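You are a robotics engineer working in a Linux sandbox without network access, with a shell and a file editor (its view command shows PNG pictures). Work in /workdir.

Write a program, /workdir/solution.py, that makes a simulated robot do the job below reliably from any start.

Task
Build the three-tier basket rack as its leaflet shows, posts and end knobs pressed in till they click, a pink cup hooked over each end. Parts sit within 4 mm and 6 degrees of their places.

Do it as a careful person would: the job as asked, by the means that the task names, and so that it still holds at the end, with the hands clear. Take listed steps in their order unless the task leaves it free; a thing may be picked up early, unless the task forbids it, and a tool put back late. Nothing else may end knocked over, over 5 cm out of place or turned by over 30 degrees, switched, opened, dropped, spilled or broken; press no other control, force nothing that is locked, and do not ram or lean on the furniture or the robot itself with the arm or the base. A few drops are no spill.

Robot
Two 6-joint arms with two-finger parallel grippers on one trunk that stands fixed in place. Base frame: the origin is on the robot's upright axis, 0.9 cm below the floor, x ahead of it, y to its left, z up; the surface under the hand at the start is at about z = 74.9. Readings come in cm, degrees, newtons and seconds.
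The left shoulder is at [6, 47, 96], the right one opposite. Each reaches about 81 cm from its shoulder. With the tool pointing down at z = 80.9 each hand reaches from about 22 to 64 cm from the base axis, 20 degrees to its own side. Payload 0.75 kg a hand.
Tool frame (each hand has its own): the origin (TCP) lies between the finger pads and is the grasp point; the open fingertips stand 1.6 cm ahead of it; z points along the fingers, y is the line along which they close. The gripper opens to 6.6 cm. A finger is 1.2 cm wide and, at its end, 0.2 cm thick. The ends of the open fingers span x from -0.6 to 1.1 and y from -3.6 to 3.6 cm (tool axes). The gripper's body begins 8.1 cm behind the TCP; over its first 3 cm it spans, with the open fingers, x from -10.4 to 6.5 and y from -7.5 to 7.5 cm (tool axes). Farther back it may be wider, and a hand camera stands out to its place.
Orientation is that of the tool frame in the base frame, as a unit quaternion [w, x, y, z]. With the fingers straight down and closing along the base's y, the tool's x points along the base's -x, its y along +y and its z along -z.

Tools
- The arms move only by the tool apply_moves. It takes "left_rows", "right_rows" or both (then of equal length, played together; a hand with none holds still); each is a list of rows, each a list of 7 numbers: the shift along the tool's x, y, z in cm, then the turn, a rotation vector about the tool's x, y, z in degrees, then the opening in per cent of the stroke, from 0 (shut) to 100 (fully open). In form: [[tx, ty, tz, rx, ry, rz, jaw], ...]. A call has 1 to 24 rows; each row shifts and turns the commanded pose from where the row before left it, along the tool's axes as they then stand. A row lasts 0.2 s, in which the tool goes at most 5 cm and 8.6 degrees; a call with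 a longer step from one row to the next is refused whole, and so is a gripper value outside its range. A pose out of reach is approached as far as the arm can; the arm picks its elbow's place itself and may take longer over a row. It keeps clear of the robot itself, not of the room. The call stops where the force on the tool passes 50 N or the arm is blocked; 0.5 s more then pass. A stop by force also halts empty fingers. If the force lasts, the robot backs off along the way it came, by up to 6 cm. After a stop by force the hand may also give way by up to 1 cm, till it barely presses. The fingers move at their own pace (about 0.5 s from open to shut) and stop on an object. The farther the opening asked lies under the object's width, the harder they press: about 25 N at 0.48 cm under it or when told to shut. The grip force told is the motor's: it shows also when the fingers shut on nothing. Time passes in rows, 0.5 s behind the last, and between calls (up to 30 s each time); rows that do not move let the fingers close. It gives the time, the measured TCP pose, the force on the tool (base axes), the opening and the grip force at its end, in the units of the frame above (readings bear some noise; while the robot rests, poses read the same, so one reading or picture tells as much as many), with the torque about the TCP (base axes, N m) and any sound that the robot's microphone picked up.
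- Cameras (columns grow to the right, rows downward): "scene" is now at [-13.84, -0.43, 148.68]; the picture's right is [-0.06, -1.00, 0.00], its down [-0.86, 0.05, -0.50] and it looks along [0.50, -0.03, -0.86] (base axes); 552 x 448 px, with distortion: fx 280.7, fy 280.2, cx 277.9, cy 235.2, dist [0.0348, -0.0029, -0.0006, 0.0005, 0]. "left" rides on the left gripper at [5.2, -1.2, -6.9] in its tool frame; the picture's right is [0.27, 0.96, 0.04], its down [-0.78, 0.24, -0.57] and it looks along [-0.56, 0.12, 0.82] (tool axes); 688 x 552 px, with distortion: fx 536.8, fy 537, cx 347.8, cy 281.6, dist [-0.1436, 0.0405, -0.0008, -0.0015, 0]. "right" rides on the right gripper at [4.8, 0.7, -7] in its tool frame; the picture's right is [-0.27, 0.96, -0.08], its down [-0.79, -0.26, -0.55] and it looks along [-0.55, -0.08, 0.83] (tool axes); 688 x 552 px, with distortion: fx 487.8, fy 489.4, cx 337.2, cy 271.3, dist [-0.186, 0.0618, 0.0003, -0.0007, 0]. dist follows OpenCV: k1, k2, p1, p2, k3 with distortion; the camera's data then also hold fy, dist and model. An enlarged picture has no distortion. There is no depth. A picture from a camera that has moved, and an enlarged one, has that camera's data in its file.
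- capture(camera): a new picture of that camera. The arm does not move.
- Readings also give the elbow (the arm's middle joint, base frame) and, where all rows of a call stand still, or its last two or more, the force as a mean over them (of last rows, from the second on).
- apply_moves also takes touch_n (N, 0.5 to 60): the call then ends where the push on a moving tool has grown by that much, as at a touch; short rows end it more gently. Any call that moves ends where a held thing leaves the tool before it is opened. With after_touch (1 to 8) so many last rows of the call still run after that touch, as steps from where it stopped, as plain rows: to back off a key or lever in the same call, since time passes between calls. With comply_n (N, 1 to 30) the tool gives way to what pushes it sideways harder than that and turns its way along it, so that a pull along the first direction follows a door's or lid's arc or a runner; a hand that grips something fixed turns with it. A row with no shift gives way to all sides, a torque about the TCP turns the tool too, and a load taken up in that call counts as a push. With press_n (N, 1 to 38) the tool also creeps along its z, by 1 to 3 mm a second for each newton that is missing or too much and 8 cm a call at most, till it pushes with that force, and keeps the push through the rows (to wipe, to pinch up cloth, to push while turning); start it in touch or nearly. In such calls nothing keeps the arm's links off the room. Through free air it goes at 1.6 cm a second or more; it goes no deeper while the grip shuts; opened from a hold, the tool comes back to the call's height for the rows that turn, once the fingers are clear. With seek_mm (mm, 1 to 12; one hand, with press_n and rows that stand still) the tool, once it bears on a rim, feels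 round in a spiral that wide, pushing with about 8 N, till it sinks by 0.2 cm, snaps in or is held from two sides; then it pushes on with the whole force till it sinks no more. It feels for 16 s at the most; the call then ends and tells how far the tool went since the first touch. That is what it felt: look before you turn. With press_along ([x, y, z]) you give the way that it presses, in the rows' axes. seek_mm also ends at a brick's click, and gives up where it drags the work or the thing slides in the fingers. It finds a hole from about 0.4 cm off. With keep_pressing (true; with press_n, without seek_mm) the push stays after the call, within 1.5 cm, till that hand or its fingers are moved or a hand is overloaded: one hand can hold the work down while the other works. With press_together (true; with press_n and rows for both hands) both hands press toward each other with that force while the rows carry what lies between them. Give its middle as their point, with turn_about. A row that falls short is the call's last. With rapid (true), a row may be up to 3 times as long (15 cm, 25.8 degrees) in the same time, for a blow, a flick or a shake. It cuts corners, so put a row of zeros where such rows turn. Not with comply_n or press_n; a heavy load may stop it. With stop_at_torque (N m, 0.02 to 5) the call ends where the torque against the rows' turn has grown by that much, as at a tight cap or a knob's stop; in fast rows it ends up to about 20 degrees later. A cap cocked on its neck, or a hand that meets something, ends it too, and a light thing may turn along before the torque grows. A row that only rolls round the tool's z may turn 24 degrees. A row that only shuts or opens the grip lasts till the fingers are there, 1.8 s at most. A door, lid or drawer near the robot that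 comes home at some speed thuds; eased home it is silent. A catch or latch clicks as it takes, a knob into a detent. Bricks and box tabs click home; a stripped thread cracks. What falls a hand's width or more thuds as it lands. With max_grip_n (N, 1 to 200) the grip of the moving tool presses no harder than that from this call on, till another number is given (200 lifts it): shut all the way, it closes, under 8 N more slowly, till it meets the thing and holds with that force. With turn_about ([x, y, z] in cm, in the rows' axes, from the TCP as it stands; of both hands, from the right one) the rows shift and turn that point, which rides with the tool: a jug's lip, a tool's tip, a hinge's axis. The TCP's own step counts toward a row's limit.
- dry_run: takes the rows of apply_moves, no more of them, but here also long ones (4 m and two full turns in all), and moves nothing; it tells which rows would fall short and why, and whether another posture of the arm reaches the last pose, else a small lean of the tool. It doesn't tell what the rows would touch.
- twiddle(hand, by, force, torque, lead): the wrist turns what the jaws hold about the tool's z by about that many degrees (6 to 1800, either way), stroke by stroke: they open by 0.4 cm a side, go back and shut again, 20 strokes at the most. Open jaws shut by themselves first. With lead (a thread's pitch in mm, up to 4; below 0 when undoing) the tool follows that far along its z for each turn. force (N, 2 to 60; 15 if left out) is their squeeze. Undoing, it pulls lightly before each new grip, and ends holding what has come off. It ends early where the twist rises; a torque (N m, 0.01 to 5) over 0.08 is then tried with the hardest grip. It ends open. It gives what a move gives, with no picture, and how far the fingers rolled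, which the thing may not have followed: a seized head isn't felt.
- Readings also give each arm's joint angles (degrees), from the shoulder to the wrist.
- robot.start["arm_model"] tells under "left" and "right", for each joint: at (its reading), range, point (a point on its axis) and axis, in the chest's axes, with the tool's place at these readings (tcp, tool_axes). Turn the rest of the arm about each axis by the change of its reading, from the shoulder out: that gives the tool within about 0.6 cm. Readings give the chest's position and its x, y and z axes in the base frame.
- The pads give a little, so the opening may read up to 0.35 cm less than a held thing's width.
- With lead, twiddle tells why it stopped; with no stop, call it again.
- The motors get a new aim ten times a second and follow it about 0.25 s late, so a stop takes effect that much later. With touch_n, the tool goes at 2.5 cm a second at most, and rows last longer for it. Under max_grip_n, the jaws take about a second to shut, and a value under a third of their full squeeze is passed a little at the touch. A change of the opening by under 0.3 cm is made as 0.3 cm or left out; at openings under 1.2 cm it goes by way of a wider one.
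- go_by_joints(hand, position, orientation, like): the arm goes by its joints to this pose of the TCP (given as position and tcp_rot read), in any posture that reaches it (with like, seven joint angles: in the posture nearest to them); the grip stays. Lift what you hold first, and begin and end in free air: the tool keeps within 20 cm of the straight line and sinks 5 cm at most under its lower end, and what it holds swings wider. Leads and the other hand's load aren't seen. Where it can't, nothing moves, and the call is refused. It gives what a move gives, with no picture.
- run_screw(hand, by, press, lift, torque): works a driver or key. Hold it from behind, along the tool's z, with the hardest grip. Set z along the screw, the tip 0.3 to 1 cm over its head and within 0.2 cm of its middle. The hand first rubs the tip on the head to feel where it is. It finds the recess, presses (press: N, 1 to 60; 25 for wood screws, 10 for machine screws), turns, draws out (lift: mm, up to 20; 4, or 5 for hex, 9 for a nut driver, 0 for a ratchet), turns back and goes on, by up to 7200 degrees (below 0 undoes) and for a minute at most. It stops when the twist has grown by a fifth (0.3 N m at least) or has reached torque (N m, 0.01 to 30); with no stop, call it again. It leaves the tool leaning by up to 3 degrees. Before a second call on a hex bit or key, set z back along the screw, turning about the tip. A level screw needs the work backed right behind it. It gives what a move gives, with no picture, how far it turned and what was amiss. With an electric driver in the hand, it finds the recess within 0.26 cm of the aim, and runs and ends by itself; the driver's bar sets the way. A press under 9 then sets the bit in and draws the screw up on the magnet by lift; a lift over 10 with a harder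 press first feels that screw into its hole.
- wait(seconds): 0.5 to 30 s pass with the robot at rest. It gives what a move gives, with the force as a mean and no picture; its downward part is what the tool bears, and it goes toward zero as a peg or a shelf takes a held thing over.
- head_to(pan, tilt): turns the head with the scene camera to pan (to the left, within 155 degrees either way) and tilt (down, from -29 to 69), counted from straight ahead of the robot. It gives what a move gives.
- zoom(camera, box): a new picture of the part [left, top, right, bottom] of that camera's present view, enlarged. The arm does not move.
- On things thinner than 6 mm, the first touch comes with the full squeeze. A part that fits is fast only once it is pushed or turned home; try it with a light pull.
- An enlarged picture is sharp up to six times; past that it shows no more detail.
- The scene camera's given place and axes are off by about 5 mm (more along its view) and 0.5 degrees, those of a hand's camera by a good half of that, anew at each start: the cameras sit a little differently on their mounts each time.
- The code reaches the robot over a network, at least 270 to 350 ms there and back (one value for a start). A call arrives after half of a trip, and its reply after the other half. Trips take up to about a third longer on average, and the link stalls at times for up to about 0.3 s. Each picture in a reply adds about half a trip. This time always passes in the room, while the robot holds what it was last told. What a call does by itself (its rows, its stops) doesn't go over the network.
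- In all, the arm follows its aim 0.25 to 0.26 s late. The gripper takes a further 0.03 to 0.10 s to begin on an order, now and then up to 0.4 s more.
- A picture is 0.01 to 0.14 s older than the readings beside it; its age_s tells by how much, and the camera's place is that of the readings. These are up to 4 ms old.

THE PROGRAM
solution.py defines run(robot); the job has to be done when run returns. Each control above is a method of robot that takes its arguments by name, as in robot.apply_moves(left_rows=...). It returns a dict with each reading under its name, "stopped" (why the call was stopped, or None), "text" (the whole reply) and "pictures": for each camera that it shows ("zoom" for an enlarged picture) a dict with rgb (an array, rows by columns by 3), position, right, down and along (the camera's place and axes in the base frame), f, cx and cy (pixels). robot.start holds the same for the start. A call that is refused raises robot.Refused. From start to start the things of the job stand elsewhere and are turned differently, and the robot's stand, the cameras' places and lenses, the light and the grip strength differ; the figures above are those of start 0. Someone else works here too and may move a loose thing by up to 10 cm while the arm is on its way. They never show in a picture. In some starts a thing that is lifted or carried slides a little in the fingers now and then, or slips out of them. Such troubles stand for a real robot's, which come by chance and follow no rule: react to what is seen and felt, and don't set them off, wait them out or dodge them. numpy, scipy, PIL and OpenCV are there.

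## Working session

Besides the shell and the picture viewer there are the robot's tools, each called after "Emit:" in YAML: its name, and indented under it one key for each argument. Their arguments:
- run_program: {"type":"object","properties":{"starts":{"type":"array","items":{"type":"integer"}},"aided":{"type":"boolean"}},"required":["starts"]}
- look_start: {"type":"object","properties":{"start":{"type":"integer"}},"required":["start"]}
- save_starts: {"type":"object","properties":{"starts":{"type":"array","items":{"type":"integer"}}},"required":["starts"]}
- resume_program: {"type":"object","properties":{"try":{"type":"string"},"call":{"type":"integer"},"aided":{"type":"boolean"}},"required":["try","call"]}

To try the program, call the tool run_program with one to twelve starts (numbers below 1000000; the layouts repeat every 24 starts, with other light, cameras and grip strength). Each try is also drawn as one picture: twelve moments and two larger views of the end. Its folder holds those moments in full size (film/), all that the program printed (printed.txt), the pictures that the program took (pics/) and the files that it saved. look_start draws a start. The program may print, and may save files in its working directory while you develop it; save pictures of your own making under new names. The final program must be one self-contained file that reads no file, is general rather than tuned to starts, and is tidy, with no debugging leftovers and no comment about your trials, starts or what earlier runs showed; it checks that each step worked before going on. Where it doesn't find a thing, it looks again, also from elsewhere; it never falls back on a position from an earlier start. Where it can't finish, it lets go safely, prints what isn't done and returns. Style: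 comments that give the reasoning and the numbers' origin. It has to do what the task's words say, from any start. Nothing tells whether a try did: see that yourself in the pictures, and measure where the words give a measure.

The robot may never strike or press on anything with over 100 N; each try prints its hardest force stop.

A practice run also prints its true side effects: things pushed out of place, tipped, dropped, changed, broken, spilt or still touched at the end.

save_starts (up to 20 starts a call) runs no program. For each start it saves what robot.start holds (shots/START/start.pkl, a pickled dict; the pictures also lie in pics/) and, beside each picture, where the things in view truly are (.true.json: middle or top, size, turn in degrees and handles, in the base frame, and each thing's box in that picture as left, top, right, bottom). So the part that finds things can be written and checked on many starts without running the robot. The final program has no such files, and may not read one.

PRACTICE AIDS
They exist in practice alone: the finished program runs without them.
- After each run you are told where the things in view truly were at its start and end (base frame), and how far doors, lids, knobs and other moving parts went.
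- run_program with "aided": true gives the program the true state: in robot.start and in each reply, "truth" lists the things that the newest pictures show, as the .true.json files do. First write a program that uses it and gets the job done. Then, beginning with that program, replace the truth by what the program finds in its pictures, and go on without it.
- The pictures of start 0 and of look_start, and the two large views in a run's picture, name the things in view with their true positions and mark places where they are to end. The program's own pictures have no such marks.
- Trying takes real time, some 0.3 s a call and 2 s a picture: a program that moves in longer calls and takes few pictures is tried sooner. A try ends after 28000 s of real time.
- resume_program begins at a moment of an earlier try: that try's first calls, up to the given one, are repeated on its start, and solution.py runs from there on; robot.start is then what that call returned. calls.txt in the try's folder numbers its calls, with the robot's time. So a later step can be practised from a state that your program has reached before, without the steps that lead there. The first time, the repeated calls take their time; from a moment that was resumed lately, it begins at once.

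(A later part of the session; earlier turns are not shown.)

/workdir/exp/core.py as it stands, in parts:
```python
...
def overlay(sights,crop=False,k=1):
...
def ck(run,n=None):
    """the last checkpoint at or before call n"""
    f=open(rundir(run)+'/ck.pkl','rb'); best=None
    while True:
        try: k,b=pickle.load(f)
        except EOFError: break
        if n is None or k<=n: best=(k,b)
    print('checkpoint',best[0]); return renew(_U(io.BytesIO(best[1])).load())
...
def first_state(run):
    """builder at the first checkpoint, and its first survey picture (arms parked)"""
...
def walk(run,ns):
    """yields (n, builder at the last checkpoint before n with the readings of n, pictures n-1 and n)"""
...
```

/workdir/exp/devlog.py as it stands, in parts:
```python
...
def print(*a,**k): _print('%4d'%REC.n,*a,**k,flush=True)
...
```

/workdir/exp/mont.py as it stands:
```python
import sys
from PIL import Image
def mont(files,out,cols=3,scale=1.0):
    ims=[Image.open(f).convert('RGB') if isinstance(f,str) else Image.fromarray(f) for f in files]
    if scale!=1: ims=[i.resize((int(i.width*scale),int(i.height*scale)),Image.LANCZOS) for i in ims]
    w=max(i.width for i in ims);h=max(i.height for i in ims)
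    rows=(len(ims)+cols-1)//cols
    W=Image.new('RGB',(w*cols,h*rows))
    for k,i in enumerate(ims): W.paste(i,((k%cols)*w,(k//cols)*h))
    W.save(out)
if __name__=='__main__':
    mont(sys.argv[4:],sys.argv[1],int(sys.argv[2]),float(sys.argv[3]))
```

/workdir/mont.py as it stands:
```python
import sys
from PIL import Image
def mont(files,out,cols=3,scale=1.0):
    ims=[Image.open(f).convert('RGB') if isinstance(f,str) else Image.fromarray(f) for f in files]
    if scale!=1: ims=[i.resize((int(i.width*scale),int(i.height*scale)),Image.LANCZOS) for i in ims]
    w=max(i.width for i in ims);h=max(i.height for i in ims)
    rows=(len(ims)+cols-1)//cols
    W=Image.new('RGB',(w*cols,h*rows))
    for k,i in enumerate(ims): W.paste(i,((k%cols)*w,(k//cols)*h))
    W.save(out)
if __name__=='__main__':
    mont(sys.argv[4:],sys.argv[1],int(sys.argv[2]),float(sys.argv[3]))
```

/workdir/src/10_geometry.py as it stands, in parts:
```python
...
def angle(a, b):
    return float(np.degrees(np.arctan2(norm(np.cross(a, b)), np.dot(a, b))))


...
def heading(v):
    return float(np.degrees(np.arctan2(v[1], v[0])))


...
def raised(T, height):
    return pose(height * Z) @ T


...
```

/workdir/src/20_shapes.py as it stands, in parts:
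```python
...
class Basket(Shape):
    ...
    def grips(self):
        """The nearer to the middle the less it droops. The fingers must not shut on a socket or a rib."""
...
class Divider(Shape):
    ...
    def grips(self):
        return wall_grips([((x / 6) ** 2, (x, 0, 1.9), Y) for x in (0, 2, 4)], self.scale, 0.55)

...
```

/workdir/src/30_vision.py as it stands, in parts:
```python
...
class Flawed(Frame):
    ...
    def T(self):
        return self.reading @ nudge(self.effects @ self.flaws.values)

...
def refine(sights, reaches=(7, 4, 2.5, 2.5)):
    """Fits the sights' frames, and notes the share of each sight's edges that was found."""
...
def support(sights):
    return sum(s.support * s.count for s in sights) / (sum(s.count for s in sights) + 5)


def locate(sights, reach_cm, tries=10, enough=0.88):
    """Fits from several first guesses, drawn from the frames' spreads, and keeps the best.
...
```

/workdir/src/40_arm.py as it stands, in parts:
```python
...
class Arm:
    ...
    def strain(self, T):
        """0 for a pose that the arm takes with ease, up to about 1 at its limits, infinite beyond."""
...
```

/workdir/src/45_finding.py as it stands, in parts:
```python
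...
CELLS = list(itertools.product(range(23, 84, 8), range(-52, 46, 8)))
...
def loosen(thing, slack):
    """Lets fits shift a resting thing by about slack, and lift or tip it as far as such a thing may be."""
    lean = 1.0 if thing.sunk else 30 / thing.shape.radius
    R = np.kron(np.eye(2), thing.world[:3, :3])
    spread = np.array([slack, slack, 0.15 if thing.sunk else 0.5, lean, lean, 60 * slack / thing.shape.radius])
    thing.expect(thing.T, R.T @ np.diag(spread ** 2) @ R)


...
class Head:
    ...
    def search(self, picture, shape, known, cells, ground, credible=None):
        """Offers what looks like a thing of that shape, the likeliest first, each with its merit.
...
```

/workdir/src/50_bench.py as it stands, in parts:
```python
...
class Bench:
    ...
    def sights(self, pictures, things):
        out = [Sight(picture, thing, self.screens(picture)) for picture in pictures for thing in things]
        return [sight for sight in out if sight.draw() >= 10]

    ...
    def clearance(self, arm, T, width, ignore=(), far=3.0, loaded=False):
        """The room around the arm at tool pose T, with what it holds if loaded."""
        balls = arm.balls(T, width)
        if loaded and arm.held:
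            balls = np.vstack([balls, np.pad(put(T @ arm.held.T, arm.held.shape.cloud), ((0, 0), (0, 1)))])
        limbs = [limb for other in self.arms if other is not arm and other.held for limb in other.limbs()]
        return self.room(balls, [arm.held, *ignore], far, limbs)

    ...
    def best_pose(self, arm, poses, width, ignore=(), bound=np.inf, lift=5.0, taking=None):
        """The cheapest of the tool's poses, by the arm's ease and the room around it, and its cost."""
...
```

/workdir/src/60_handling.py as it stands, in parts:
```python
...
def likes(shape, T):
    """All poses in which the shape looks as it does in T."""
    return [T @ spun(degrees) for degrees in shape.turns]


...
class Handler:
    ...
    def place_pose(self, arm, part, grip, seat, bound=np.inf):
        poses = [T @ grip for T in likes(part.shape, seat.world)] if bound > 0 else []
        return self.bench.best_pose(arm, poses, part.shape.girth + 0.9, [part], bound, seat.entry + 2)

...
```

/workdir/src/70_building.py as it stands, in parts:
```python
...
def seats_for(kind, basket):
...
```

```bash
cd /workdir; sed -n 120,150p exp/core.py; cat src/45_finding.py; grep -n -i "blue" runs/025_start32/printed.txt | tail -3
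```

```text
    """yields (n, builder at the last checkpoint before n with the readings of n, pictures n-1 and n)"""
    f=open(rundir(run)+'/ck.pkl','rb'); cks=[]
    while True:
        try: cks.append(pickle.load(f))
        except EOFError: break
    f=open(rundir(run)+'/rec.pkl','rb'); prev=None
    for n in range(max(ns,default=-1)+1):
        x=pickle.load(f)[2]
        if 'left_position' in x: state=x
        if n in ns:
            b=renew(_U(io.BytesIO([c for k,c in cks if k<=n][-1])).load()); B=b.bench; b.link.state=state
            for a in B.arms: a.refresh()
            out=[]
            for y in (prev,x):
                if not y.get('pictures'): continue
                k,p=list(full(y)['pictures'].items())[0]
                a={'left':B.arms[0],'right':B.arms[1]}.get(k)
                out.append(Picture(p,a.camera,a.grey) if a else Picture(p,B.head.view,B.head.grey))
            yield n,b,out
        prev=x
def quiet(f,*a,**k):
    with contextlib.redirect_stdout(io.StringIO()): return f(*a,**k)
# ----------------------------------------------------------------------------
# The scene camera, and finding parts in its pictures.
# ----------------------------------------------------------------------------

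SURFACE = 74.9  # the height of the work as the task gives it; the true one is measured
# Ranges of hue, with their limits midway between the kit's colours.
HUES = {"wood": (10, 70), "green": (120, 186), "blue": (188, 227), "purple": (228, 280), "cup": (320, 368)}
# The place of work is searched in cells of 8 cm, within which the perspective changes too little to matter.
CELLS = list(itertools.product(range(23, 84, 8), range(-52, 46, 8)))


def shape_of(kind, scale):
    if kind in Basket.COLOURS:
        return Basket(kind, scale)
    return {"divider": Divider, "cup": Cup}[kind](scale) if kind in ("divider", "cup") else Pegged(kind, scale)


def resting(shape, R):
    """The pose in which a shape, turned by R, rests on z = 0 with its middle over the origin."""
    return pose([*-(R @ shape.middle)[:2], -(shape.points @ R[2]).min()], R)


def stances(shape):
    """The ways in which a part may rest: (in its holder or not, poses), the usual ones first."""
    def all_round(leans, step, period=360):
        return [resting(shape, turn(Z * yaw) @ turn(lean)) for lean in leans for yaw in np.arange(0, period, step)]

    if isinstance(shape, Basket):
        return [(False, all_round([0 * X], 5, 180))]
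    if isinstance(shape, Cup):
        return [(False, all_round([0 * X], 9)), (False, all_round([-90 * Y, 81 * Y, 90 * X, -90 * X, 180 * X], 10))]
    # The holders keep dividers 5.5 mm and pegs 2 mm above the mat.
    if isinstance(shape, Divider):
        return [(True, [raised(T, 0.55) for T in all_round([0 * X], 3, 180)]),
                (False, all_round([90 * X], 4, 180) + all_round([45 * X], 4))]
    standing = (True, [raised(resting(shape, np.eye(3)), 0.2)])
    if shape.kind == "knob":
        return [standing, (False, all_round([180 * X], 360) + all_round([65 * X, 100 * X, 145 * X], 24))]
    return [standing, (False, all_round([92 * X], 8)),
            (False, all_round([15 * X], 30) + all_round([32 * X], 15) + all_round([72 * X, 108 * X], 8))]


def loosen(thing, slack):
    """Lets fits shift a resting thing by about slack, and lift or tip it as far as such a thing may be."""
    lean = 1.0 if thing.sunk else 30 / thing.shape.radius
    R = np.kron(np.eye(2), thing.world[:3, :3])
    spread = np.array([slack, slack, 0.15 if thing.sunk else 0.5, lean, lean, 60 * slack / thing.shape.radius])
    thing.expect(thing.T, R.T @ np.diag(spread ** 2) @ R)


def silhouette(picture, things):
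    mask = np.zeros(picture.size[::-1], np.uint8)
    for thing in things:
        for piece in thing.pieces:
            cv2.fillConvexPoly(mask, cv2.convexHull(picture.pixels(piece.points).round().astype(np.int32)), 1)
    return mask > 0


def share_in(mask, uv):
    return ndimage.map_coordinates(mask, uv.T[::-1], order=0).mean()


def fair_merit(thing):
    """Grey and white are everywhere, so out of their holders such parts have to show nearly their whole outline."""
    return 0.55 if thing.shape.tint is not None else 0.68 if thing.sunk else 0.78


def mistaken(thing, sights):
    """Posts in line with a view pass for one another; tells whether the other length fits the sights better."""
    shape = thing.shape
    if shape.kind not in Pegged.LENGTHS or support(sights) > 0.93:
        return False
    other = Pegged(next(kind for kind in Pegged.LENGTHS if kind != shape.kind), shape.scale)
    # It shares the thing's foot or, out of the holder, perhaps its top.
    for shift in (0, shape.length - other.length)[:2 - thing.sunk]:
        rival = Thing(other, thing.T @ pose(shift * Z))
        rival.sunk = thing.sunk
        loosen(rival, 0.4)
        views = [Sight(sight.picture, rival, sight.screens) for sight in sights]
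        locate(views, 1.0, tries=2)
        print('   rival', shape.kind, round(support(sights), 2), round(support(views), 2))  # DEV
        if support(views) > max(support(sights) + 0.07, 0.75):
            return True
    return False


def guesses(probe, poses, stain, cells, ground, credible):
    """Up to 40 things like the probe's, roughly where they may be in the cells, the likeliest first."""
    picture, shape = probe.picture, probe.thing.shape
    field = np.dstack([picture.slopes(shape.tint), np.float32(stain[::2, ::2])])
    busy = stain[::2, ::2] & ((norm(field[..., :2], axis=2) > 0.4) | (shape.tint is not None))
    out = []
    for x, y in cells:
        spot = np.array([x, y, ground(x, y)])
        per_cm = picture.per_cm(spot)
        centre = picture.pixels(spot + put(poses[0], shape.middle)) / 2
        (left, top), (right, bottom) = np.maximum([centre - 2.4 * per_cm, centre + 2.4 * per_cm], 0).astype(int)
        if busy[top:bottom, left:right].sum() < 0.012 * (shape.radius * per_cm) ** 2 or per_cm > 50:
            continue
        for T in poses:
            if probe.draw(pose(spot) @ T, border=-60) > 12:
                score, shift = probe.scores(4.5 * per_cm, field)
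                middle, at = put(T, shape.middle), spot
                for _ in range(2):
                    at = picture.at_height(picture.pixels(spot + middle) + shift, ground(*at[:2]) + middle[2])[0]
                out.append((score, pose(at - middle) @ T))
    things = []
    for thing in filter(credible, (Thing(shape, T) for _, T in sorted(out, key=lambda guess: -guess[0]))):
        # One spot that is rich in edges must not use up all the guesses.
        if sum(norm(thing.middle - other.middle) < 2.5 for other in things) < 10:
            things.append(thing)
        if len(things) == 40:
            break
    return things


class Head:
    """The scene camera. It is turned to the work once and then stays, so its error stays too."""

    def __init__(self, link, pan, tilt):
        self.link = link
        link.call("head_to", pan=pan, tilt=tilt)
        self.view = Picture(link.call("capture", camera="scene")["pictures"]["scene"])
        bare_table = corners(range(24, 34), range(-30, 30, 2), [SURFACE])
        self.grey = np.median(self.view.colours(self.view.pixels(bare_table)), axis=0)
        self.hues = dict(HUES)

    def enlarge(self, centre, share):
        half = self.view.size * share / 2
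        centre = np.clip(centre, half, self.view.size - half)
        box = [int(v) for v in np.r_[centre - half, centre + half]]
        return self.link.call("zoom", camera="scene", box=box)["pictures"]["zoom"]

    def zoom(self, things, margin=1.5):
        """An enlarged picture that holds the things, and is still sharp (6 times at most)."""
        uv = self.view.pixels(np.vstack([put(thing.world, thing.shape.points) for thing in things]))
        span = np.ptp(uv, axis=0) + 2 * margin * self.view.per_cm(things[0].middle)
        share = np.clip((span / self.view.size).max(), 1 / 6, 0.99)
        return Picture(self.enlarge((uv.min(0) + uv.max(0)) / 2, share), self.view, self.grey)

    def overview(self):
        return Picture(self.enlarge(self.view.pixels([55, -4, SURFACE]), 0.65), self.view, self.grey)

    def survey(self):
        """The whole place of work as one picture, joined from six that are enlarged four times."""
        middle = self.view.pixels([48, -4, SURFACE])
        return self.join([self.enlarge(middle + 0.24 * self.view.size * step, 0.25)
                          for step in itertools.product((-1, 0, 1), (-0.5, 0.5))])

    def join(self, tiles):
        f = 4 * self.view.f[0]
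        firsts = np.array([-np.array([tile["cx"], tile["cy"]]) * f / tile["f"] for tile in tiles])
        lasts = firsts + [np.array(tile["rgb"].shape[1::-1]) * f / tile["f"] for tile in tiles]
        origin = firsts.min(0)
        size = tuple(int(v) for v in lasts.max(0) - origin)
        rgb = np.zeros((*size[::-1], 3), np.uint8)
        for tile, first in zip(tiles, firsts):
            cv2.warpAffine(tile["rgb"], np.c_[np.eye(2) * f / tile["f"], first - origin], size, rgb,
                           borderMode=cv2.BORDER_TRANSPARENT)
        data = {**tiles[0], "rgb": rgb, "f": f, "fy": f, "cx": -origin[0], "cy": -origin[1]}
        picture = Picture(data, self.view, self.grey)
        if "divider" not in self.hues:
            # Yellow lies only some 16 degrees of hue above wood, and the light shifts both by nearly as much.
            holders = corners(np.arange(36, 58, 0.3), np.arange(-10, 32, 0.3), [SURFACE + 2])
            u, v = picture.pixels(holders).astype(int).T
            split = np.median(picture.hsv[0][v, u][self.stain(picture, "wood")[v, u]]) + 8
            self.hues.update(wood=(split - 17, split), divider=(split, 70))
        return picture

    def stain(self, picture, kind, shaded=False):
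        """Where the picture has a kind's colour. White is told from the table only where it is not shaded."""
        key = self.hues.get(kind, (kind, shaded))
        if key not in picture.stains:
            hue, strength, light = picture.hsv
            if kind in self.hues:
                mask = ((hue - key[0]) % 360 < key[1] - key[0]) & (strength > 0.2) & (strength * light > 0.2)
            elif kind == "short post":
                mask = (strength < 0.3) & (light > (0.3 if shaded else 0.4)) & (light < 1.3)
            else:
                mask = (strength < 0.23) & (light > (0.72 if shaded else 1.15))
            picture.stains[key] = mask
        return picture.stains[key]

    def merit(self, sight, stain):
        """How well a fitted sight is borne out, 1 at best: by its edges and by the colours beside them."""
        picture, thing, shape = sight.picture, sight.thing, sight.thing.shape
        if sight.count < 20:
            return 0.0
        if isinstance(shape, Pegged) and thing.sunk:
            foot = picture.pixels(put(thing.world, ring(1.7 * shape.scale, 0)))
            if share_in(self.stain(picture, "wood"), foot) < 0.2:
                return 0.0
        inside = min(1.0, share_in(stain, sight.uv - 2.5 * sight.normal) / (0.5 if shape.tint is None else 0.7))
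        # White that runs on beyond a knob's outline belongs to its peg, or to some other thing.
        spill = share_in(self.stain(picture, "knob"), sight.uv + 4 * sight.normal) if shape.kind == "knob" else 0.0
        return sight.support * inside - 0.7 * spill

    def search(self, picture, shape, known, cells, ground, credible=None):
        """Offers what looks like a thing of that shape, the likeliest first, each with its merit.

        known is asked anew after each offer for the things that are accounted for.
        """
        close_by = picture.parent is not self.view
        offered, trials = [], {}

        def unexplained():
            """Its colour outside known things, as it is asked of a loose thing and of one in its holder."""
            free = ~silhouette(picture, [t for t in known() if not isinstance(t.shape, Basket)])
            return [free & self.stain(picture, shape.kind, shaded) for shaded in (close_by, True)]

        def judge(things):
            stains = unexplained()
            twins = offered + [t.middle for t in known() if t.shape.kind == shape.kind]
            for thing in things:
                thing.T = thing.prior.copy()
                sight = Sight(picture, thing, known())
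                refine([sight], (8, 5, 3, 2.5))
                new = all(norm(thing.middle - middle) > 1.2 for middle in twins)
                trials[thing] = self.merit(sight, stains[thing.sunk]) if new else 0.0

        def offers(allowance):
            while trials:
                best = max(trials, key=lambda t: trials[t] - fair_merit(t))
                if trials[best] < fair_merit(best) - allowance:
                    return
                offered.append(best.middle)
                print('   ?', shape.kind, round(trials[best], 2), best.middle, round(angle(best.T[:3, 2], Z)))  # DEV
                yield best, trials.pop(best)
                judge([t for t in trials if trials[t] > 0.3 and norm(t.middle - offered[-1]) < 2 * shape.radius])

        for sunk, poses in stances(shape):
            probe, count = Sight(picture, Thing(shape, pose())), None
            probe.thing.sunk = sunk
            # A cell gives one guess for each pose, so another pass may find a neighbour.
            while count != len(offered):
                count = len(offered)
                things = guesses(probe, poses, unexplained()[sunk], cells, ground, credible)
                for thing in things:
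                    thing.sunk = sunk
                    loosen(thing, 1.0)
                judge(things)
                yield from offers(0.0)
        # From close by, chance makes fewer outlines.
        if close_by:
            yield from offers(0.12)


1:n up, since the blue is not where it was thought to be. Not fitted: blue (1), cup (2), knob (4).
```

```bash
cd /workdir; cat src/70_building.py
```

```text
# ----------------------------------------------------------------------------
# Building the rack, step by step as the leaflet shows it.
# ----------------------------------------------------------------------------

# After the purple basket: what is fitted, and to which basket.
LEAFLET = [("divider", "purple"), ("long post", "purple"), ("green", "purple"), ("divider", "green"),
           ("short post", "green"), ("blue", "green"), ("knob", "blue"), ("cup", "blue")]
TRIES = 8
LIMITS = (0.26, 5)  # the task's 4 mm and 6 degrees, less what the cameras may be off by


def seats_for(kind, basket):
    s = basket.shape.scale
    if kind == "divider":
        # It stands on the floor, between two ribs on each long wall.
        depth = Basket.DEPTH * s
        return [Seat(pose([x * s, 0, 1.9 * s - depth]) @ spun(90), basket, depth) for x in Basket.SLOTS]
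    if kind == "cup":
        # Outside a short wall, which lies in the middle of the hook's gap.
        return [Seat(spun(end) @ pose([-12.65 * s, 0, -0.07 * s]), basket, 1.5 * s, -0.6 * X) for end in (0, 180)]
    if kind in Basket.COLOURS:
        posts = Pegged.LENGTHS["long post" if kind == "green" else "short post"]
        return [Seat(pose([0, 0, (posts + 4) * s]), basket, 1.4 * s)]
    return [Seat(pose(socket), basket, 1.4 * s) for socket in basket.shape.sockets]


class Builder:
    def __init__(self, robot):
        self.link = Link(robot)
        self.bench = Bench(self.link)
        self.handler = Handler(self.bench)
        self.site, self.laid_out = None, []
        self.baskets = {}

    def build(self):
        self.bench.prepare()
        self.site = self.choose_site()
        self.laid_out = [Seat(basket.T.copy()) for basket in self.bench.loose(*Basket.COLOURS)]
        self.persist(self.set_base)
        self.persist(self.make_room)
        self.assemble()

    def assemble(self):
        for _ in range(3):
            for kind, to in LEAFLET:
                while self.free_seats(kind, to):
                    self.persist(self.fit, kind, to)
                    self.persist(self.press_home, kind)
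            self.persist(self.inspect)
            if not self.undone():
                return
        raise Setback("parts keep coming off the rack")

    def free_seats(self, kind, to):
        fitted = [t.world for t in self.bench.things if t.fitted and t.shape.kind == kind]
        return [seat for seat in seats_for(kind, self.baskets[to])
                if all(norm((seat.world - T)[:3, 3]) > 2 for T in fitted)]

    def undone(self):
        """How many parts of each kind are not yet in their places, or not clicked in."""
        done = [t.shape.kind for t in self.bench.things if t.fitted and (t.clicked or not isinstance(t.shape, Pegged))]
        return collections.Counter(KIT) - collections.Counter(done)

    def persist(self, step, *arguments):
        for attempt in range(TRIES):
            try:
                if attempt:
                    self.recover()
                return step(*arguments)
            except Setback as setback:
                print(f"Setback: {setback}")
                self.bench.misgivings += [arm.tool.T for arm in self.bench.arms if not arm.at_home]
                if attempt == TRIES - 1:
                    raise

    def recover(self):
        self.free_hands()
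        if self.baskets:
            self.handler.find_rack(list(self.baskets.values())[-1])
        self.bench.look_around()

    def free_hands(self):
        """Sets down what the hands still hold, and draws them back."""
        bench, handler = self.bench, self.handler
        for arm in bench.arms:
            if arm.held and not handler.grips_on(arm, arm.held.shape):
                bench.lose(arm.held)
                arm.held = None
            if not arm.at_home:
                arm.resync()
                if not arm.held:
                    arm.play([], max(arm.opening, arm.width + 0.8), rest=3)
                arm.steer(handler.over(arm, arm.tool.T, 6))
            if arm.held:
                self.put_down(arm)
        bench.park()

    def put_down(self, arm):
        """Sets the held part on a rest, else back where it was, else on the table just as it is held."""
        handler, part = self.handler, arm.held
        for seat in self.rests(part) + [part.origin] + self.on_strip(part, [(0.0, part.world[:3, :3])]):
            with contextlib.suppress(Setback):
                handler.bring(arm, seat)
                break
        else:
            raise Setback(f"there is no place to set the {part.shape.kind} down")
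        try:
            handler.insert(arm, seat)
        except Setback:
            handler.lower(arm, seat)
        handler.let_go(arm)
        part.sunk = seat.entry > 0

    # --- the place for the rack

    def choose_site(self):
        """The rack is built on the bare strip before the mat: only there do both arms reach all of it."""
        bench, shape = self.bench, Basket("purple", self.bench.scale)

        def site_at(y):
            T = pose([0, y, bench.table + shape.height]) @ spun(90 + heading(bench.mat_edge[:3, 0]) / 2)
            outline = put(T, shape.points)
            nearest = max(bench.brink[0], bench.table_edge[0, 3] - 1) - outline[:, 0].min()
            farthest = -put(inv(bench.mat_edge), outline)[:, 0].max()
            # From 3.5 cm on the platform hides little; further room goes to the mat's side, where the hands work.
            room = min(3.5, (farthest - nearest) / 2)
            # The arms work best about y = 2; the site goes toward the strip's wider end only where that is too narrow.
            return 1 / max(room, 0.01) + ((y - 2) / 10) ** 2, pose((nearest + room) * X) @ T

        site = min(map(site_at, range(-9, 7)), key=lambda pair: pair[0])[1]
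        print('site', site[:3, 3], 'brink', bench.brink, 'gap', put(site, shape.points)[:, 0].min() - bench.brink[0])  # DEV
        return Seat(site)

    def vacant(self, part, seat):
        cloud = put(raised(seat.T, 2.5), part.shape.cloud)
        middle = put(seat.T, part.shape.middle)
        return self.bench.room(np.pad(cloud, ((0, 0), (0, 1))), [part]) > 1.4 and not any(
            norm(thing.middle - middle) < 5 for thing in self.bench.things if thing is not part)

    def on_strip(self, part, turns):
        """Vacant places beside the site for the part in each of the turns (cost, rotation), the best first."""
        bench, seats = self.bench, []
        rows = (0,) if isinstance(part.shape, Basket) else (-4, 1.5)
        for side, y, x in itertools.product((-1, 1), (26, 31.5, 37), rows):
            at = pose([*put(self.site.T, [side * y + 2 - self.site.T[1, 3], x, 0])[:2], bench.table])
            crowded = sum(t.T[0, 3] < 36 and t.T[1, 3] * side > 20 for t in bench.loose(part.shape.kind)) >= 2
            seats += [Seat(at @ resting(part.shape, R), cost=cost + 0.6 * crowded + abs(y - 33) / 25)
                      for cost, R in turns]
        seats = [seat for seat in seats if put(inv(bench.mat_edge) @ seat.T, part.shape.points)[:, 0].max() < -0.5]
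        return sorted((seat for seat in seats if self.vacant(part, seat)), key=lambda seat: seat.cost)

    def rests(self, part):
        """Places where a part can be set down for a while, and be taken again."""
        shape = part.shape
        if isinstance(shape, Cup):
            top, floor = self.baskets["blue"], -Basket.DEPTH * shape.scale
            return [Seat(raised(resting(shape, turn(Z * yaw)), floor), top) for yaw in range(0, 360, 90)]
        if isinstance(shape, Basket):
            return [seat for seat in self.laid_out if self.vacant(part, seat)] + self.on_strip(
                part, [(0.0, self.site.T[:3, :3])])
        if isinstance(shape, Pegged):
            lying = [(2.0, turn(Z * yaw) @ turn(96 * X)) for yaw in range(0, 360, 45)]
            return self.on_strip(part, [(0.0, np.eye(3))] + lying)
        return []

    def make_room(self):
        """Sets aside the posts and knobs that lie on the site, or that the growing rack would shut off."""
        bench = self.bench
        for kind in ("knob", "short post", "long post"):
            baskets = {"purple": Thing(Basket("purple", bench.scale), self.site.T)}
            future = list(baskets.values())
            for earlier, to in itertools.takewhile(lambda step: step[0] != kind, LEAFLET):
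                shape = shape_of(earlier, bench.scale)
                future += [Thing(shape, seat.world) for seat in seats_for(earlier, baskets[to])]
                baskets[earlier] = future[-1]
            outline = np.vstack([put(thing.T, thing.shape.points) for thing in future])
            local = put(inv(self.site.T), outline)
            rack = Convex(put(self.site.T, corners(*zip(local.min(0) - 0.7, local.max(0) + 0.7))))
            seats = seats_for(kind, baskets[dict(LEAFLET)[kind]])
            for part in sorted(bench.loose(kind), key=lambda t: t.middle[0]):
                distance = rack.distance(part.middle)
                if distance > 16:
                    continue
                if distance > 3:
                    plan = self.handler.plan(part, seats)
                    bench.fences.append(rack)
                    shut_off = plan.arm is None or (
                        not any(self.handler.takings(part, lambda: 0.9)) if part.T[2, 2] > 0.9
                        else bench.clearance(plan.arm, raised(plan.pick, 3), plan.opening) < 0.5)
                    bench.fences.pop()
                    if not shut_off:
                        continue
                self.set_aside(part)

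    def set_aside(self, part):
        if isinstance(part.shape, Divider):
            return self.hold_out(part)
        plan = self.handler.plan(part, self.rests(part))
        if plan.arm and not self.carry(part, plan, (1.0, 8)) and part not in self.bench.things:
            raise Setback(f"the {part.shape.kind} is not seen where it was set down")
        return plan.arm is not None

    def hold_out(self, part):
        """Takes a fallen divider by its edges, and holds it out for the other hand to take by its faces."""
        bench, handler = self.bench, self.handler
        if part.sunk or any(arm.held for arm in bench.arms):
            return False
        part.shape = FlatDivider(bench.scale)
        normal = part.T[:3, 1] * np.sign(part.T[2, 1])
        if angle(normal, Z) < 7:
            part.expect(pose(part.middle, swing(normal, Z) @ part.T[:3, :3]))
        plans = [plan for plan, _ in handler.takings(part, lambda: NO_PLAN.cost)]
        if not plans:
            return False
        plan = min(plans, key=lambda plan: plan.cost)
        arm = plan.arm
        handler.grasp(part, plan)
        handler.lift(arm)
        pictures = handler.look(arm, part)
        handler.follow_held(pictures, part)
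        handler.tell_way_up(pictures, part)
        # Both hands lean toward each other by 45 degrees, midway between the arms and above all things.
        poses = [pose([x, 0, bench.table + 26], turn(yaw * Z) @ turn(-45 * arm.sign * X) @ turn(roll * Z) @ DOWN)
                 for x in (40, 46) for yaw in (0, -15, 15) for roll in (0, 180)]
        T = bench.best_pose(arm, [T for T in poses if (T @ part.T)[2, 2] > 0], STROKE)[1]
        if T is None:
            raise Setback("there is no room to hand the divider over")
        bench.travel(arm, T)
        handler.take_aim(arm, part.origin)
        bench.lose(part)
        bench.admit(Thing(Divider(bench.scale), part.world))
        return True

    def carry(self, part, plan, limits):
        """Tells whether the part has come to lie within limits (cm, degrees) of the plan's seat."""
        handler, arm = self.handler, plan.arm
        self.bench.misgivings.append(plan.pick)
        handler.grasp(part, plan)
        if not hooked(part, plan.seat):
            handler.lift(arm)
            handler.bring(arm, plan.seat)
            handler.insert(arm, plan.seat)
        if hooked(part, plan.seat):
            handler.centre(arm, plan.seat)
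        handler.let_go(arm)
        self.bench.misgivings.pop()
        return handler.sits(handler.look(arm, part, plan.seat.parent), part, plan.seat, limits)

    # --- the steps

    def on_rack(self, part):
        base = self.baskets.get("purple")
        return base is not None and not part.sunk and (abs(put(inv(base.T), part.middle)[:2]) < (11, 8)).all()

    def urgency(self, part):
        """First what lies or leans, then what may topple."""
        def slotted_with(other):
            """The stand's slots are 3.6 apart and hold dividers in line."""
            x, y, _, _, _, yaw = gap(part.T, nearest_like(part.shape, other.T, part.T))
            return abs(x) < 0.3 and abs(wrap(y, 3.6 * part.shape.scale)) < 0.3 and abs(yaw) < 1.2

        free = isinstance(part.shape, Divider) and sum(map(slotted_with, self.bench.loose("divider"))) < 2
        return part.T[2, 2] < 0.9, free

    def choose(self, kind, seats):
        """A part of the kind and a plan for it; one that cannot get there in one go is set aside first."""
        for _ in range(4):
            parts = self.bench.loose(kind)
            if not parts:
                raise Setback(f"no {kind} is to be seen")
            # What lies amiss on the rack would be in the way of the other parts.
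            parts = list(filter(self.on_rack, parts)) or parts
            for part, seat in itertools.product(parts, seats):
                if hooked(part, seat):
                    parts, seats = [part], [seat]
            # The seats are shared out among all the parts, so that the last one is not left with too hard a one.
            plans = [self.handler.plans(part, seats) for part in parts]
            pairs = zip(*linear_sum_assignment([[plan.cost ** 2 for plan in row] for row in plans]))
            options = [(parts[i], plans[i][j]) for i, j in pairs if plans[i][j].arm]
            if len(parts) > len(seats):
                options = [(part, plan) for part, row in zip(parts, plans) for plan in row if plan.arm]
            if options:
                return max(options, key=lambda option: (self.urgency(option[0]), -option[1].cost))
            if not any(map(self.set_aside, parts)):
                break
        # What no grip takes may be no part at all, so the next search passes it over.
        for part in parts:
            self.bench.lose(part)
            self.bench.suspects.append(part.middle)
        raise Setback(f"no grip brings the {kind} to its place")

    def set_base(self):
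        self.make_room()
        basket, plan = self.choose("purple", [self.site])
        if not self.carry(basket, plan, (1.5, 5)) or angle(basket.T[:3, 2], Z) > 1.5:
            # It may stand on something, which the next search has to see.
            if basket in self.bench.things:
                self.set_aside(basket)
            raise Setback("the purple basket does not stand flat on its site")
        basket.expect(pose(basket.T[:3, 3]) @ spun(heading(basket.T[:3, 0])), [1, 1, 1, 0.03, 0.03, 2])
        self.bench.park()
        sights = self.bench.sights([self.bench.head.zoom([basket])], [basket])
        locate(sights, 1.0)
        if support(sights) < 0.6:
            raise Setback("the purple basket is not seen on its site")
        self.bench.calibrate(sights, 3)
        self.bench.table = basket.T[2, 3] - basket.shape.height
        basket.fitted = True
        self.baskets["purple"] = basket

    def fit(self, kind, to):
        part, plan = self.choose(kind, self.free_seats(kind, to))
        part.clicked = False
        if not self.carry(part, plan, LIMITS):
            raise Setback(f"the {kind} does not sit in its place")
        self.attach(part, plan.seat)

    def attach(self, part, seat):
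        part.expect(nearest_like(part.shape, seat.T, inv(seat.parent.world) @ part.T))
        part.parent, part.fitted = seat.parent, True
        if isinstance(part.shape, Basket):
            self.baskets[part.shape.kind] = part

    def press_home(self, kind):
        """Presses the posts or knobs of a kind till as many have clicked as are fitted."""
        pegged = [t for t in self.bench.things if t.fitted and isinstance(t.shape, Pegged)]
        newest = [t for t in pegged if t.shape.kind == kind]
        for part in [t for t in newest if not t.clicked] or newest:
            part.clicked = self.link.clicks >= len(pegged) or self.handler.press(part) or part.clicked
            if not part.clicked:
                self.handler.find_rack(part.parent)
                raise Setback(f"the {kind} did not click")

    def inspect(self):
        """Looks the rack over with the hands clear. The top tier lies right only if all under it does."""
        bench, top = self.bench, self.baskets["blue"]
        self.handler.find_rack(top)
        parts = [t for t in bench.things if t.parent is top]
        picture = bench.head.zoom(parts)
        for part in parts:
            seat = min(seats_for(part.shape.kind, top), key=lambda seat: norm((seat.T - part.T)[:3, 3]))
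            part.expect(part.world)
            part.parent, part.fitted = None, False
            if self.handler.sits([picture], part, seat, LIMITS):
                self.attach(part, seat)
        bench.park()


def run(robot):
    builder = Builder(robot)
    try:
        builder.build()
        print("The rack is built.")
    except Setback as setback:
        with contextlib.suppress(Setback):
            builder.free_hands()
        undone = ", ".join(f"{kind} ({count})" for kind, count in builder.undone().items())
        print(f"Given up, since {setback}. Not fitted: {undone or 'nothing'}.")
```

```bash
cd /workdir; cat > /tmp/a.py <<'E'
import sys; sys.path[:0]=['/workdir','/workdir/exp']
from core import *
run='025_start32'
b,pic=first_state(run); B=b.bench
blue=[t for t in B.things if t.shape.kind=='blue'][0]
print(blue.T[:3,3],heading(blue.T[:3,0]),angle(blue.T[:3,2],Z),blue.middle, pic.size)
s=B.sights([pic],[blue]); refine(s); print(support(s))
ims=[overlay(s,600)]
B.things.remove(blue)
for k,(t,w) in enumerate(B.head.search(pic,blue.shape,lambda:B.things,CELLS,B.ground)):
    print(t.T[:3,3],heading(t.T[:3,0]),w)
    s=B.sights([pic],[t]); refine(s); ims.append(overlay(s,600))
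    if k==1: break
for n,b2,pics in walk(run,[706]):
    t=[t for t in b2.bench.things if t.shape.kind=='blue'][0]
    print(t.T[:3,3],heading(t.T[:3,0]))
    loosen(t,.4)
    s=b2.bench.sights(pics,[t]); locate(s,1.0)
    ims+=[overlay([x],600) for x in s]
while len(ims)%3: ims.append(ims[0]*0)
cv2.imwrite('/tmp/m.png',np.vstack([np.hstack(ims[i:i+3]) for i in range(0,len(ims),3)])[...,::-1])
E
python3 /tmp/a.py
```

```text
[ 75.37 -22.36  78.1 ] 24.466874754024257 4.014634899681428 [ 75.24 -22.37  76.17] [1537  868]
0.9226182123997828
   ? blue 0.7 [ 73.9  -22.33  76.96] 3
[ 73.99 -22.37  78.89] 26.355539282069543 0.6967358589172363
   ? blue 0.57 [ 74.82 -22.25  75.93] 2
[ 74.84 -22.3   77.87] 24.63047971313906 0.5683267712593079Traceback (most recent call last):
  File "/tmp/a.py", line 15, in <module>
    t=[t for t in b2.bench.things if t.shape.kind=='blue'][0]
      ~~~~~~~~~~~~~~~~~~~~~~~~~~~~~~~~~~~~~~~~~~~~~~~~~~~~^^^
IndexError: list index out of range
```

View /tmp/m.png

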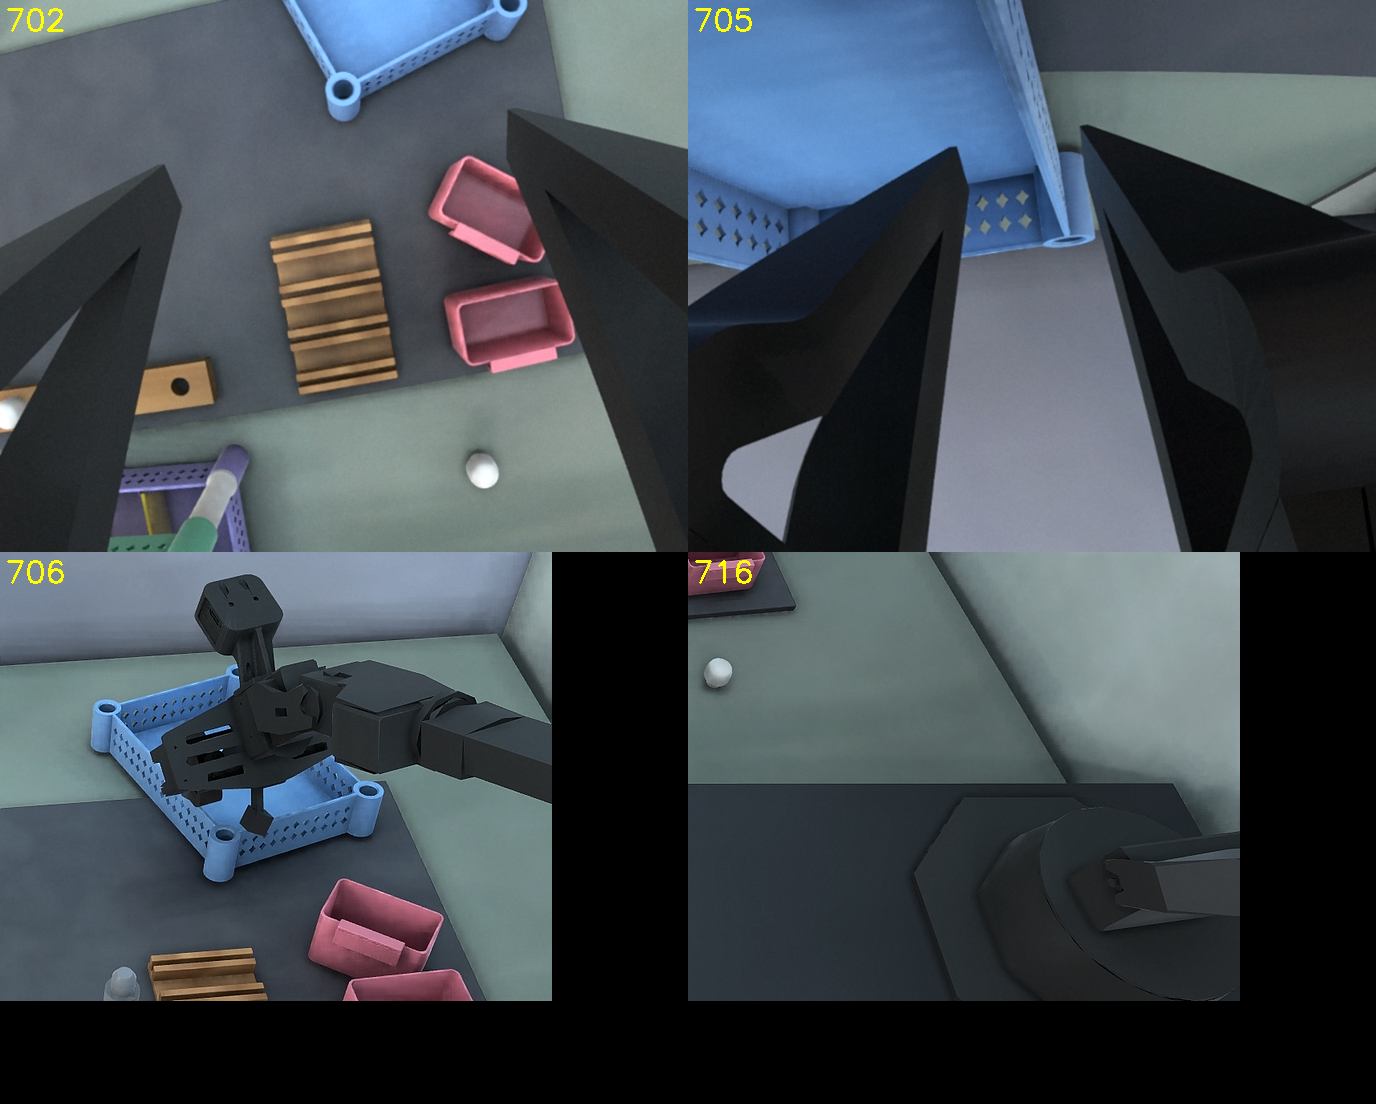

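```bash
cd /workdir; cat src/20_shapes.py | sed -n 1,175p; grep -n "def strain" -A22 src/40_arm.py; grep -n "def stretch" -A8 src/40_arm.py; grep -n "WRIST_REACH\|^JOINT" src/40_arm.py
```

```text
# ----------------------------------------------------------------------------
# Shapes. The measures are those of the kit at its nominal size, taken from
# close-up pictures; the kit at hand is a few per cent larger or smaller.
# ----------------------------------------------------------------------------


def tint_of(colour):
    """Weights of red, green and blue that rise with a colour's strength and, less, with its light."""
    return (unit(np.array(colour, float) - np.mean(colour)) + 0.1).astype(np.float32)


def strokes(path, spacing):
    """Evenly spaced points along a polyline, with its direction there."""
    path = np.asarray(path, float)
    legs = np.diff(path, axis=0)
    ends = np.r_[0, np.cumsum(norm(legs, axis=1))]
    count = max(1, int(round(ends[-1] / spacing)))
    at = (np.arange(count) + 0.5) * ends[-1] / count
    leg = np.searchsorted(ends, at) - 1
    along = unit(legs[leg])
    return path[leg] + along * (at - ends[leg])[:, None], along


class Shape:
    """Convex pieces, and the edges that a camera sees of them.

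    Edges are the outlines of the pieces in self.outlined and the borders of
    the faces that look up, which the room's light makes the brightest.
    """

    tint = None
    spacing = 0.2
    turns = (0, 180)  # the turns about its z that leave it as it is

    def __init__(self, kind, scale, pieces, outlined):
        self.kind, self.scale = kind, scale
        self.pieces = tuple(Convex(np.asarray(points) * scale) for points in pieces)
        self.outlined = [Convex(np.asarray(points) * scale) for points in outlined]
        self.borders = []
        self.points = np.vstack([piece.points for piece in self.pieces])
        self.middle = (self.points.max(0) + self.points.min(0)) / 2
        self.radius = norm(self.points - self.middle, axis=1).max()

    def cloud(self):
        return np.vstack([skin(piece.points, max(0.5, self.radius / 12)) for piece in self.pieces])

    def columns(self):
        """The pieces with all the space below them."""
        return tuple(Convex(np.vstack([piece.points, piece.points - 25 * Z])) for piece in self.pieces)

    def border(self, path, spacing, closed=False, blunt=False):
        """Adds the border of a face that looks up; the face lies to the path's left.

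        A blunt border shows only where the camera looks over it and cannot see the wall below it.
        """
        path = np.asarray(path, float) * self.scale
        points, along = strokes(np.vstack([path, path[:1]]) if closed else path, spacing)
        self.borders.append((points, along, np.cross(along, Z), blunt))

    def edges(self, eye):
        out = []
        for points, along, outward, blunt in self.borders:
            keep = ((eye - points)[:, 2] > 0.5) & ~(blunt & (((eye - points) * outward).sum(1) > 0))
            out.append((points[keep], along[keep], outward[keep]))
        for piece in self.outlined:
            local = (piece.points - eye) @ swing(Z, unit(piece.centre - eye) + [1e-6, 0, 0])
            flat = (1000 * local[:, :2] / np.maximum(local[:, 2:], 0.2)).astype(np.float32)
            order = cv2.convexHull(flat, returnPoints=False).ravel()
            points, along = strokes(piece.points[np.r_[order, order[0]]], self.spacing)
            outward = unit(np.cross(along, points - eye))
            outward[((points - piece.centre) * outward).sum(1) < 0] *= -1
            # Where pieces overlap in the picture there is little contrast.
            others = [other for other in self.outlined if other is not piece]
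            keep = ~hidden(others, eye, eye + 3 * (points - eye), 0.02)
            out.append((points[keep], along[keep], outward[keep]))
        return tuple(np.vstack(column) for column in zip(*out))


def pinch(point, across, tilt, ahead=0.0):
    """The tool's pose that closes along across on a point that lies so far ahead of the TCP.

    Untilted, it points down. The middle of the pads lies 3 mm to the TCP's +x.
    """
    R = turn(across * tilt) @ np.c_[np.cross(across, -Z), across, -Z]
    return pose(np.asarray(point) - R @ [0.3, 0, ahead], R)


def wall_grips(spots, scale, depth):
    """Grips, each with a cost, on a thin wall at spots (cost, point on its top edge, its normal)."""
    return [(cost + (tilt / 60) ** 2, pinch(np.multiply(point, scale) - depth * Z, side * normal, tilt, 0.5))
            for cost, point, normal in spots for side in (1, -1) for tilt in range(-48, 49, 8)]


def lathe(profile):
    return np.vstack([ring(radius, z) for radius, z in profile])


class Basket(Shape):
    """Origin in the middle of the top, x along the long walls."""

    COLOURS = {"purple": (110, 105, 180), "green": (60, 140, 105), "blue": (65, 125, 175)}
    SOCKETS = [(10, 7), (-10, 7), (-10, -7), (10, -7)]
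    SLOTS = (-3.33, 3.33)
    DEPTH = 3.65

    def __init__(self, kind, scale):
        height = 4.8 if kind == "purple" else 4.0
        pieces = [corners((-10, 10), (-7, 7), (-4.0, -3.75))]
        pieces += [corners((-9, 9), (y - 0.15, y + 0.15), (-4, 0)) for y in (-7, 7)]
        pieces += [corners((x - 0.15, x + 0.15), (-6, 6), (-4, 0)) for x in (-10, 10)]
        pieces += [np.vstack([ring(1.25, z, 12, at) for z in (0, -height)]) for at in self.SOCKETS]
        pieces += [corners((x - 0.5, x + 0.5), (6.2 * side, 6.9 * side), (-4, -0.1))
                   for x in self.SLOTS for side in (-1, 1)]
        super().__init__(kind, scale, pieces, [])
        self.tint = tint_of(self.COLOURS[kind])
        self.height, self.girth = height * scale, 0.3 * scale
        self.sockets = np.c_[self.SOCKETS, np.zeros(4)] * scale
        for at in self.SOCKETS:
            self.border(ring(1.25, 0, 48, at), 0.25, closed=True)
            self.border(ring(0.75, -0.05, 48, at)[::-1], 0.3, closed=True)
        for side in (-1, 1):
            for face in (-1, 1):
                ends = side * face * np.array([1, -1])
                self.border([(8.6 * e, side * (7 + 0.15 * face), 0) for e in ends], 0.45)
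                self.border([(side * (10 + 0.15 * face), -5.6 * e, 0) for e in ends], 0.45)

    def grips(self):
        """The nearer to the middle the less it droops. The fingers must not shut on a socket or a rib."""
        grips = wall_grips([((x / 8) ** 2, (x, 7, 0), Y) for x in (-6.3, 0, 6.3)]
                           + [(0.2 + (y / 8) ** 2, (10, y, 0), X) for y in (-4, -2, 0, 2, 4)], self.scale, 1.4)
        fingers = Fingers(self.girth).cloud
        tips = fingers[fingers[:, 2] > -4]
        return [(cost, grip) for cost, grip in grips
                if all(piece.distance(put(grip, tips)).min() > 0.2 for piece in self.pieces[5:])]


class Divider(Shape):
    """Origin in the middle, x along its length, z up. Its two lower corners are cut off."""

    tint = tint_of((165, 150, 45))
    spacing = 0.25

    def __init__(self, scale):
        plate = np.vstack([corners((-x, x), (-0.15, 0.15), (z, 1.9)) for x, z in ((6.8, -1.6), (6.5, -1.9))])
        super().__init__("divider", scale, [plate], [plate])
        self.girth = 0.3 * scale

    def edges(self, eye):
        """Before another divider only its brighter top face stands out, so that face's near border counts too."""
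        side = np.sign(eye[1])
        self.borders = []
        if abs(eye[1]) > self.girth:
            self.border([(6.8 * side, 0.15 * side, 1.9), (-6.8 * side, 0.15 * side, 1.9)], 0.4)
        return super().edges(eye)

    def grips(self):
        return wall_grips([((x / 6) ** 2, (x, 0, 1.9), Y) for x in (0, 2, 4)], self.scale, 0.55)

    def buried(self, points):
        return (points[:, 2] < -0.7) & (abs(points[:, 0]) < 4.5)


class FlatDivider(Divider):
    """A divider that has fallen over, so that only its long edges can be gripped."""

    spacing = 0.1

    def __init__(self, scale):
        super().__init__(scale)
        self.girth = 3.8 * scale
        self.faces = [Convex(self.points * [1, 0.05, 1] + 0.15 * side * scale * Y) for side in (-1, 1)]

    def edges(self, eye):
159:    def strain(self, T):
160-        """0 for a pose that the arm takes with ease, up to about 1 at its limits, infinite beyond."""
161-        if self.stretch(T) > WRIST_REACH + 2 or T[2, 2] > 0.2:
162-            return np.inf
163-        reading = T @ inv(nudge(self.flaw_effects(T) @ self.flaws.values))
164-        q = self.joints(reading)
165-        room = min((q - JOINT_LOW).min() / 15, (JOINT_HIGH - q).min() / 15, (WRIST_REACH - self.stretch(reading)) / 4)
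166-        return np.inf if room < 0 else max(0.0, 1 - room) ** 2
167-
168-    def balls(self, T, width):
169-        """Balls (x, y, z, radius) that cover the fingers, the hand and the forearm at tool pose T."""
170-        fingers = self.finger_cloud + np.sign(self.finger_cloud[:, 1:2]) * Y * (width - 1.0) / 2
171-        elbow, wrist = self.links(self.joints(T))[1][2:4]
172-        return np.vstack([np.c_[put(T, fingers), np.zeros(len(fingers))],
173-                          np.c_[put(T, self.body_balls[:, :3]), self.body_balls[:, 3]],
174-                          np.c_[np.linspace(elbow, wrist, 7), np.full(7, 4.5)]])
175-
176-    def limbs(self):
177-        """The fingers, the hand and the forearm, where they are now."""
178-        elbow, wrist = self.links(self.joints(self.tool.T))[1][2:4]
179-        return [self.tool, self.body, Thing(self.forearm, pose(elbow, swing(Z, wrist - elbow)))]
180-
181-    # --- motion
114:    def stretch(self, T):
115-        return norm(T[:3, 3] - HAND * T[:3, 2] - self.shoulder)
116-
117-    def joints(self, T):
118-        wrist = T[:3, 3] - HAND * T[:3, 2] - self.shoulder
119-        bend = np.arccos(np.clip((wrist @ wrist - UPPER_ARM ** 2 - FOREARM ** 2) / (2 * UPPER_ARM * FOREARM), -1, 1))
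120-        lean = (np.arctan2(norm(wrist[:2]), wrist[2])
121-                - np.arctan2(FOREARM * np.sin(bend), UPPER_ARM + FOREARM * np.cos(bend)))
122-        M = (turn(Z * heading(wrist)) @ turn(Y * np.degrees(lean + bend))).T @ T[:3, :3]
9:JOINT_LOW = np.array([-120, -70, 0, -100, 14, -168])
10:JOINT_HIGH = np.array([120, 66, 160, 100, 120, 168])
13:WRIST_REACH = 58.3
161:        if self.stretch(T) > WRIST_REACH + 2 or T[2, 2] > 0.2:
165:        room = min((q - JOINT_LOW).min() / 15, (JOINT_HIGH - q).min() / 15, (WRIST_REACH - self.stretch(reading)) / 4)
```

```bash
cd /workdir; cat > /tmp/a.py <<'E'
import sys; sys.path[:0]=['/workdir','/workdir/exp']
from core import *
run='025_start32'
b=ck(run,681); B=b.bench; H=b.handler
blue=[t for t in B.things if t.shape.kind=='blue'][0]
print(blue.T[:3,3],heading(blue.T[:3,0]),angle(blue.T[:3,2],Z),blue.middle)
seat=seats_for('blue',b.baskets['green'])[0]
for c,g in sorted(blue.shape.grips(),key=lambda p:p[0]):
    for arm in B.arms:
        for T in likes(blue.shape,blue.world):
            P=T@g; st=arm.strain(P)
            if st<20:
                print(arm.side,round(c,2),g[:3,3],g[:3,2],'strain',round(st,2),round(arm.strain(raised(P,5)),2),'room',round(B.clearance(arm,P,2.3),2),'pick',round(B.best_pose(arm,[P],2.3,taking=blue)[0],2),'place',round(H.place_pose(arm,blue,g,seat)[0],2))
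E
python3 /tmp/a.py
```

```text
checkpoint 638
[ 75.39 -22.37  78.1 ] 24.466874754024257 4.014634899681428 [ 75.26 -22.38  76.17]
```

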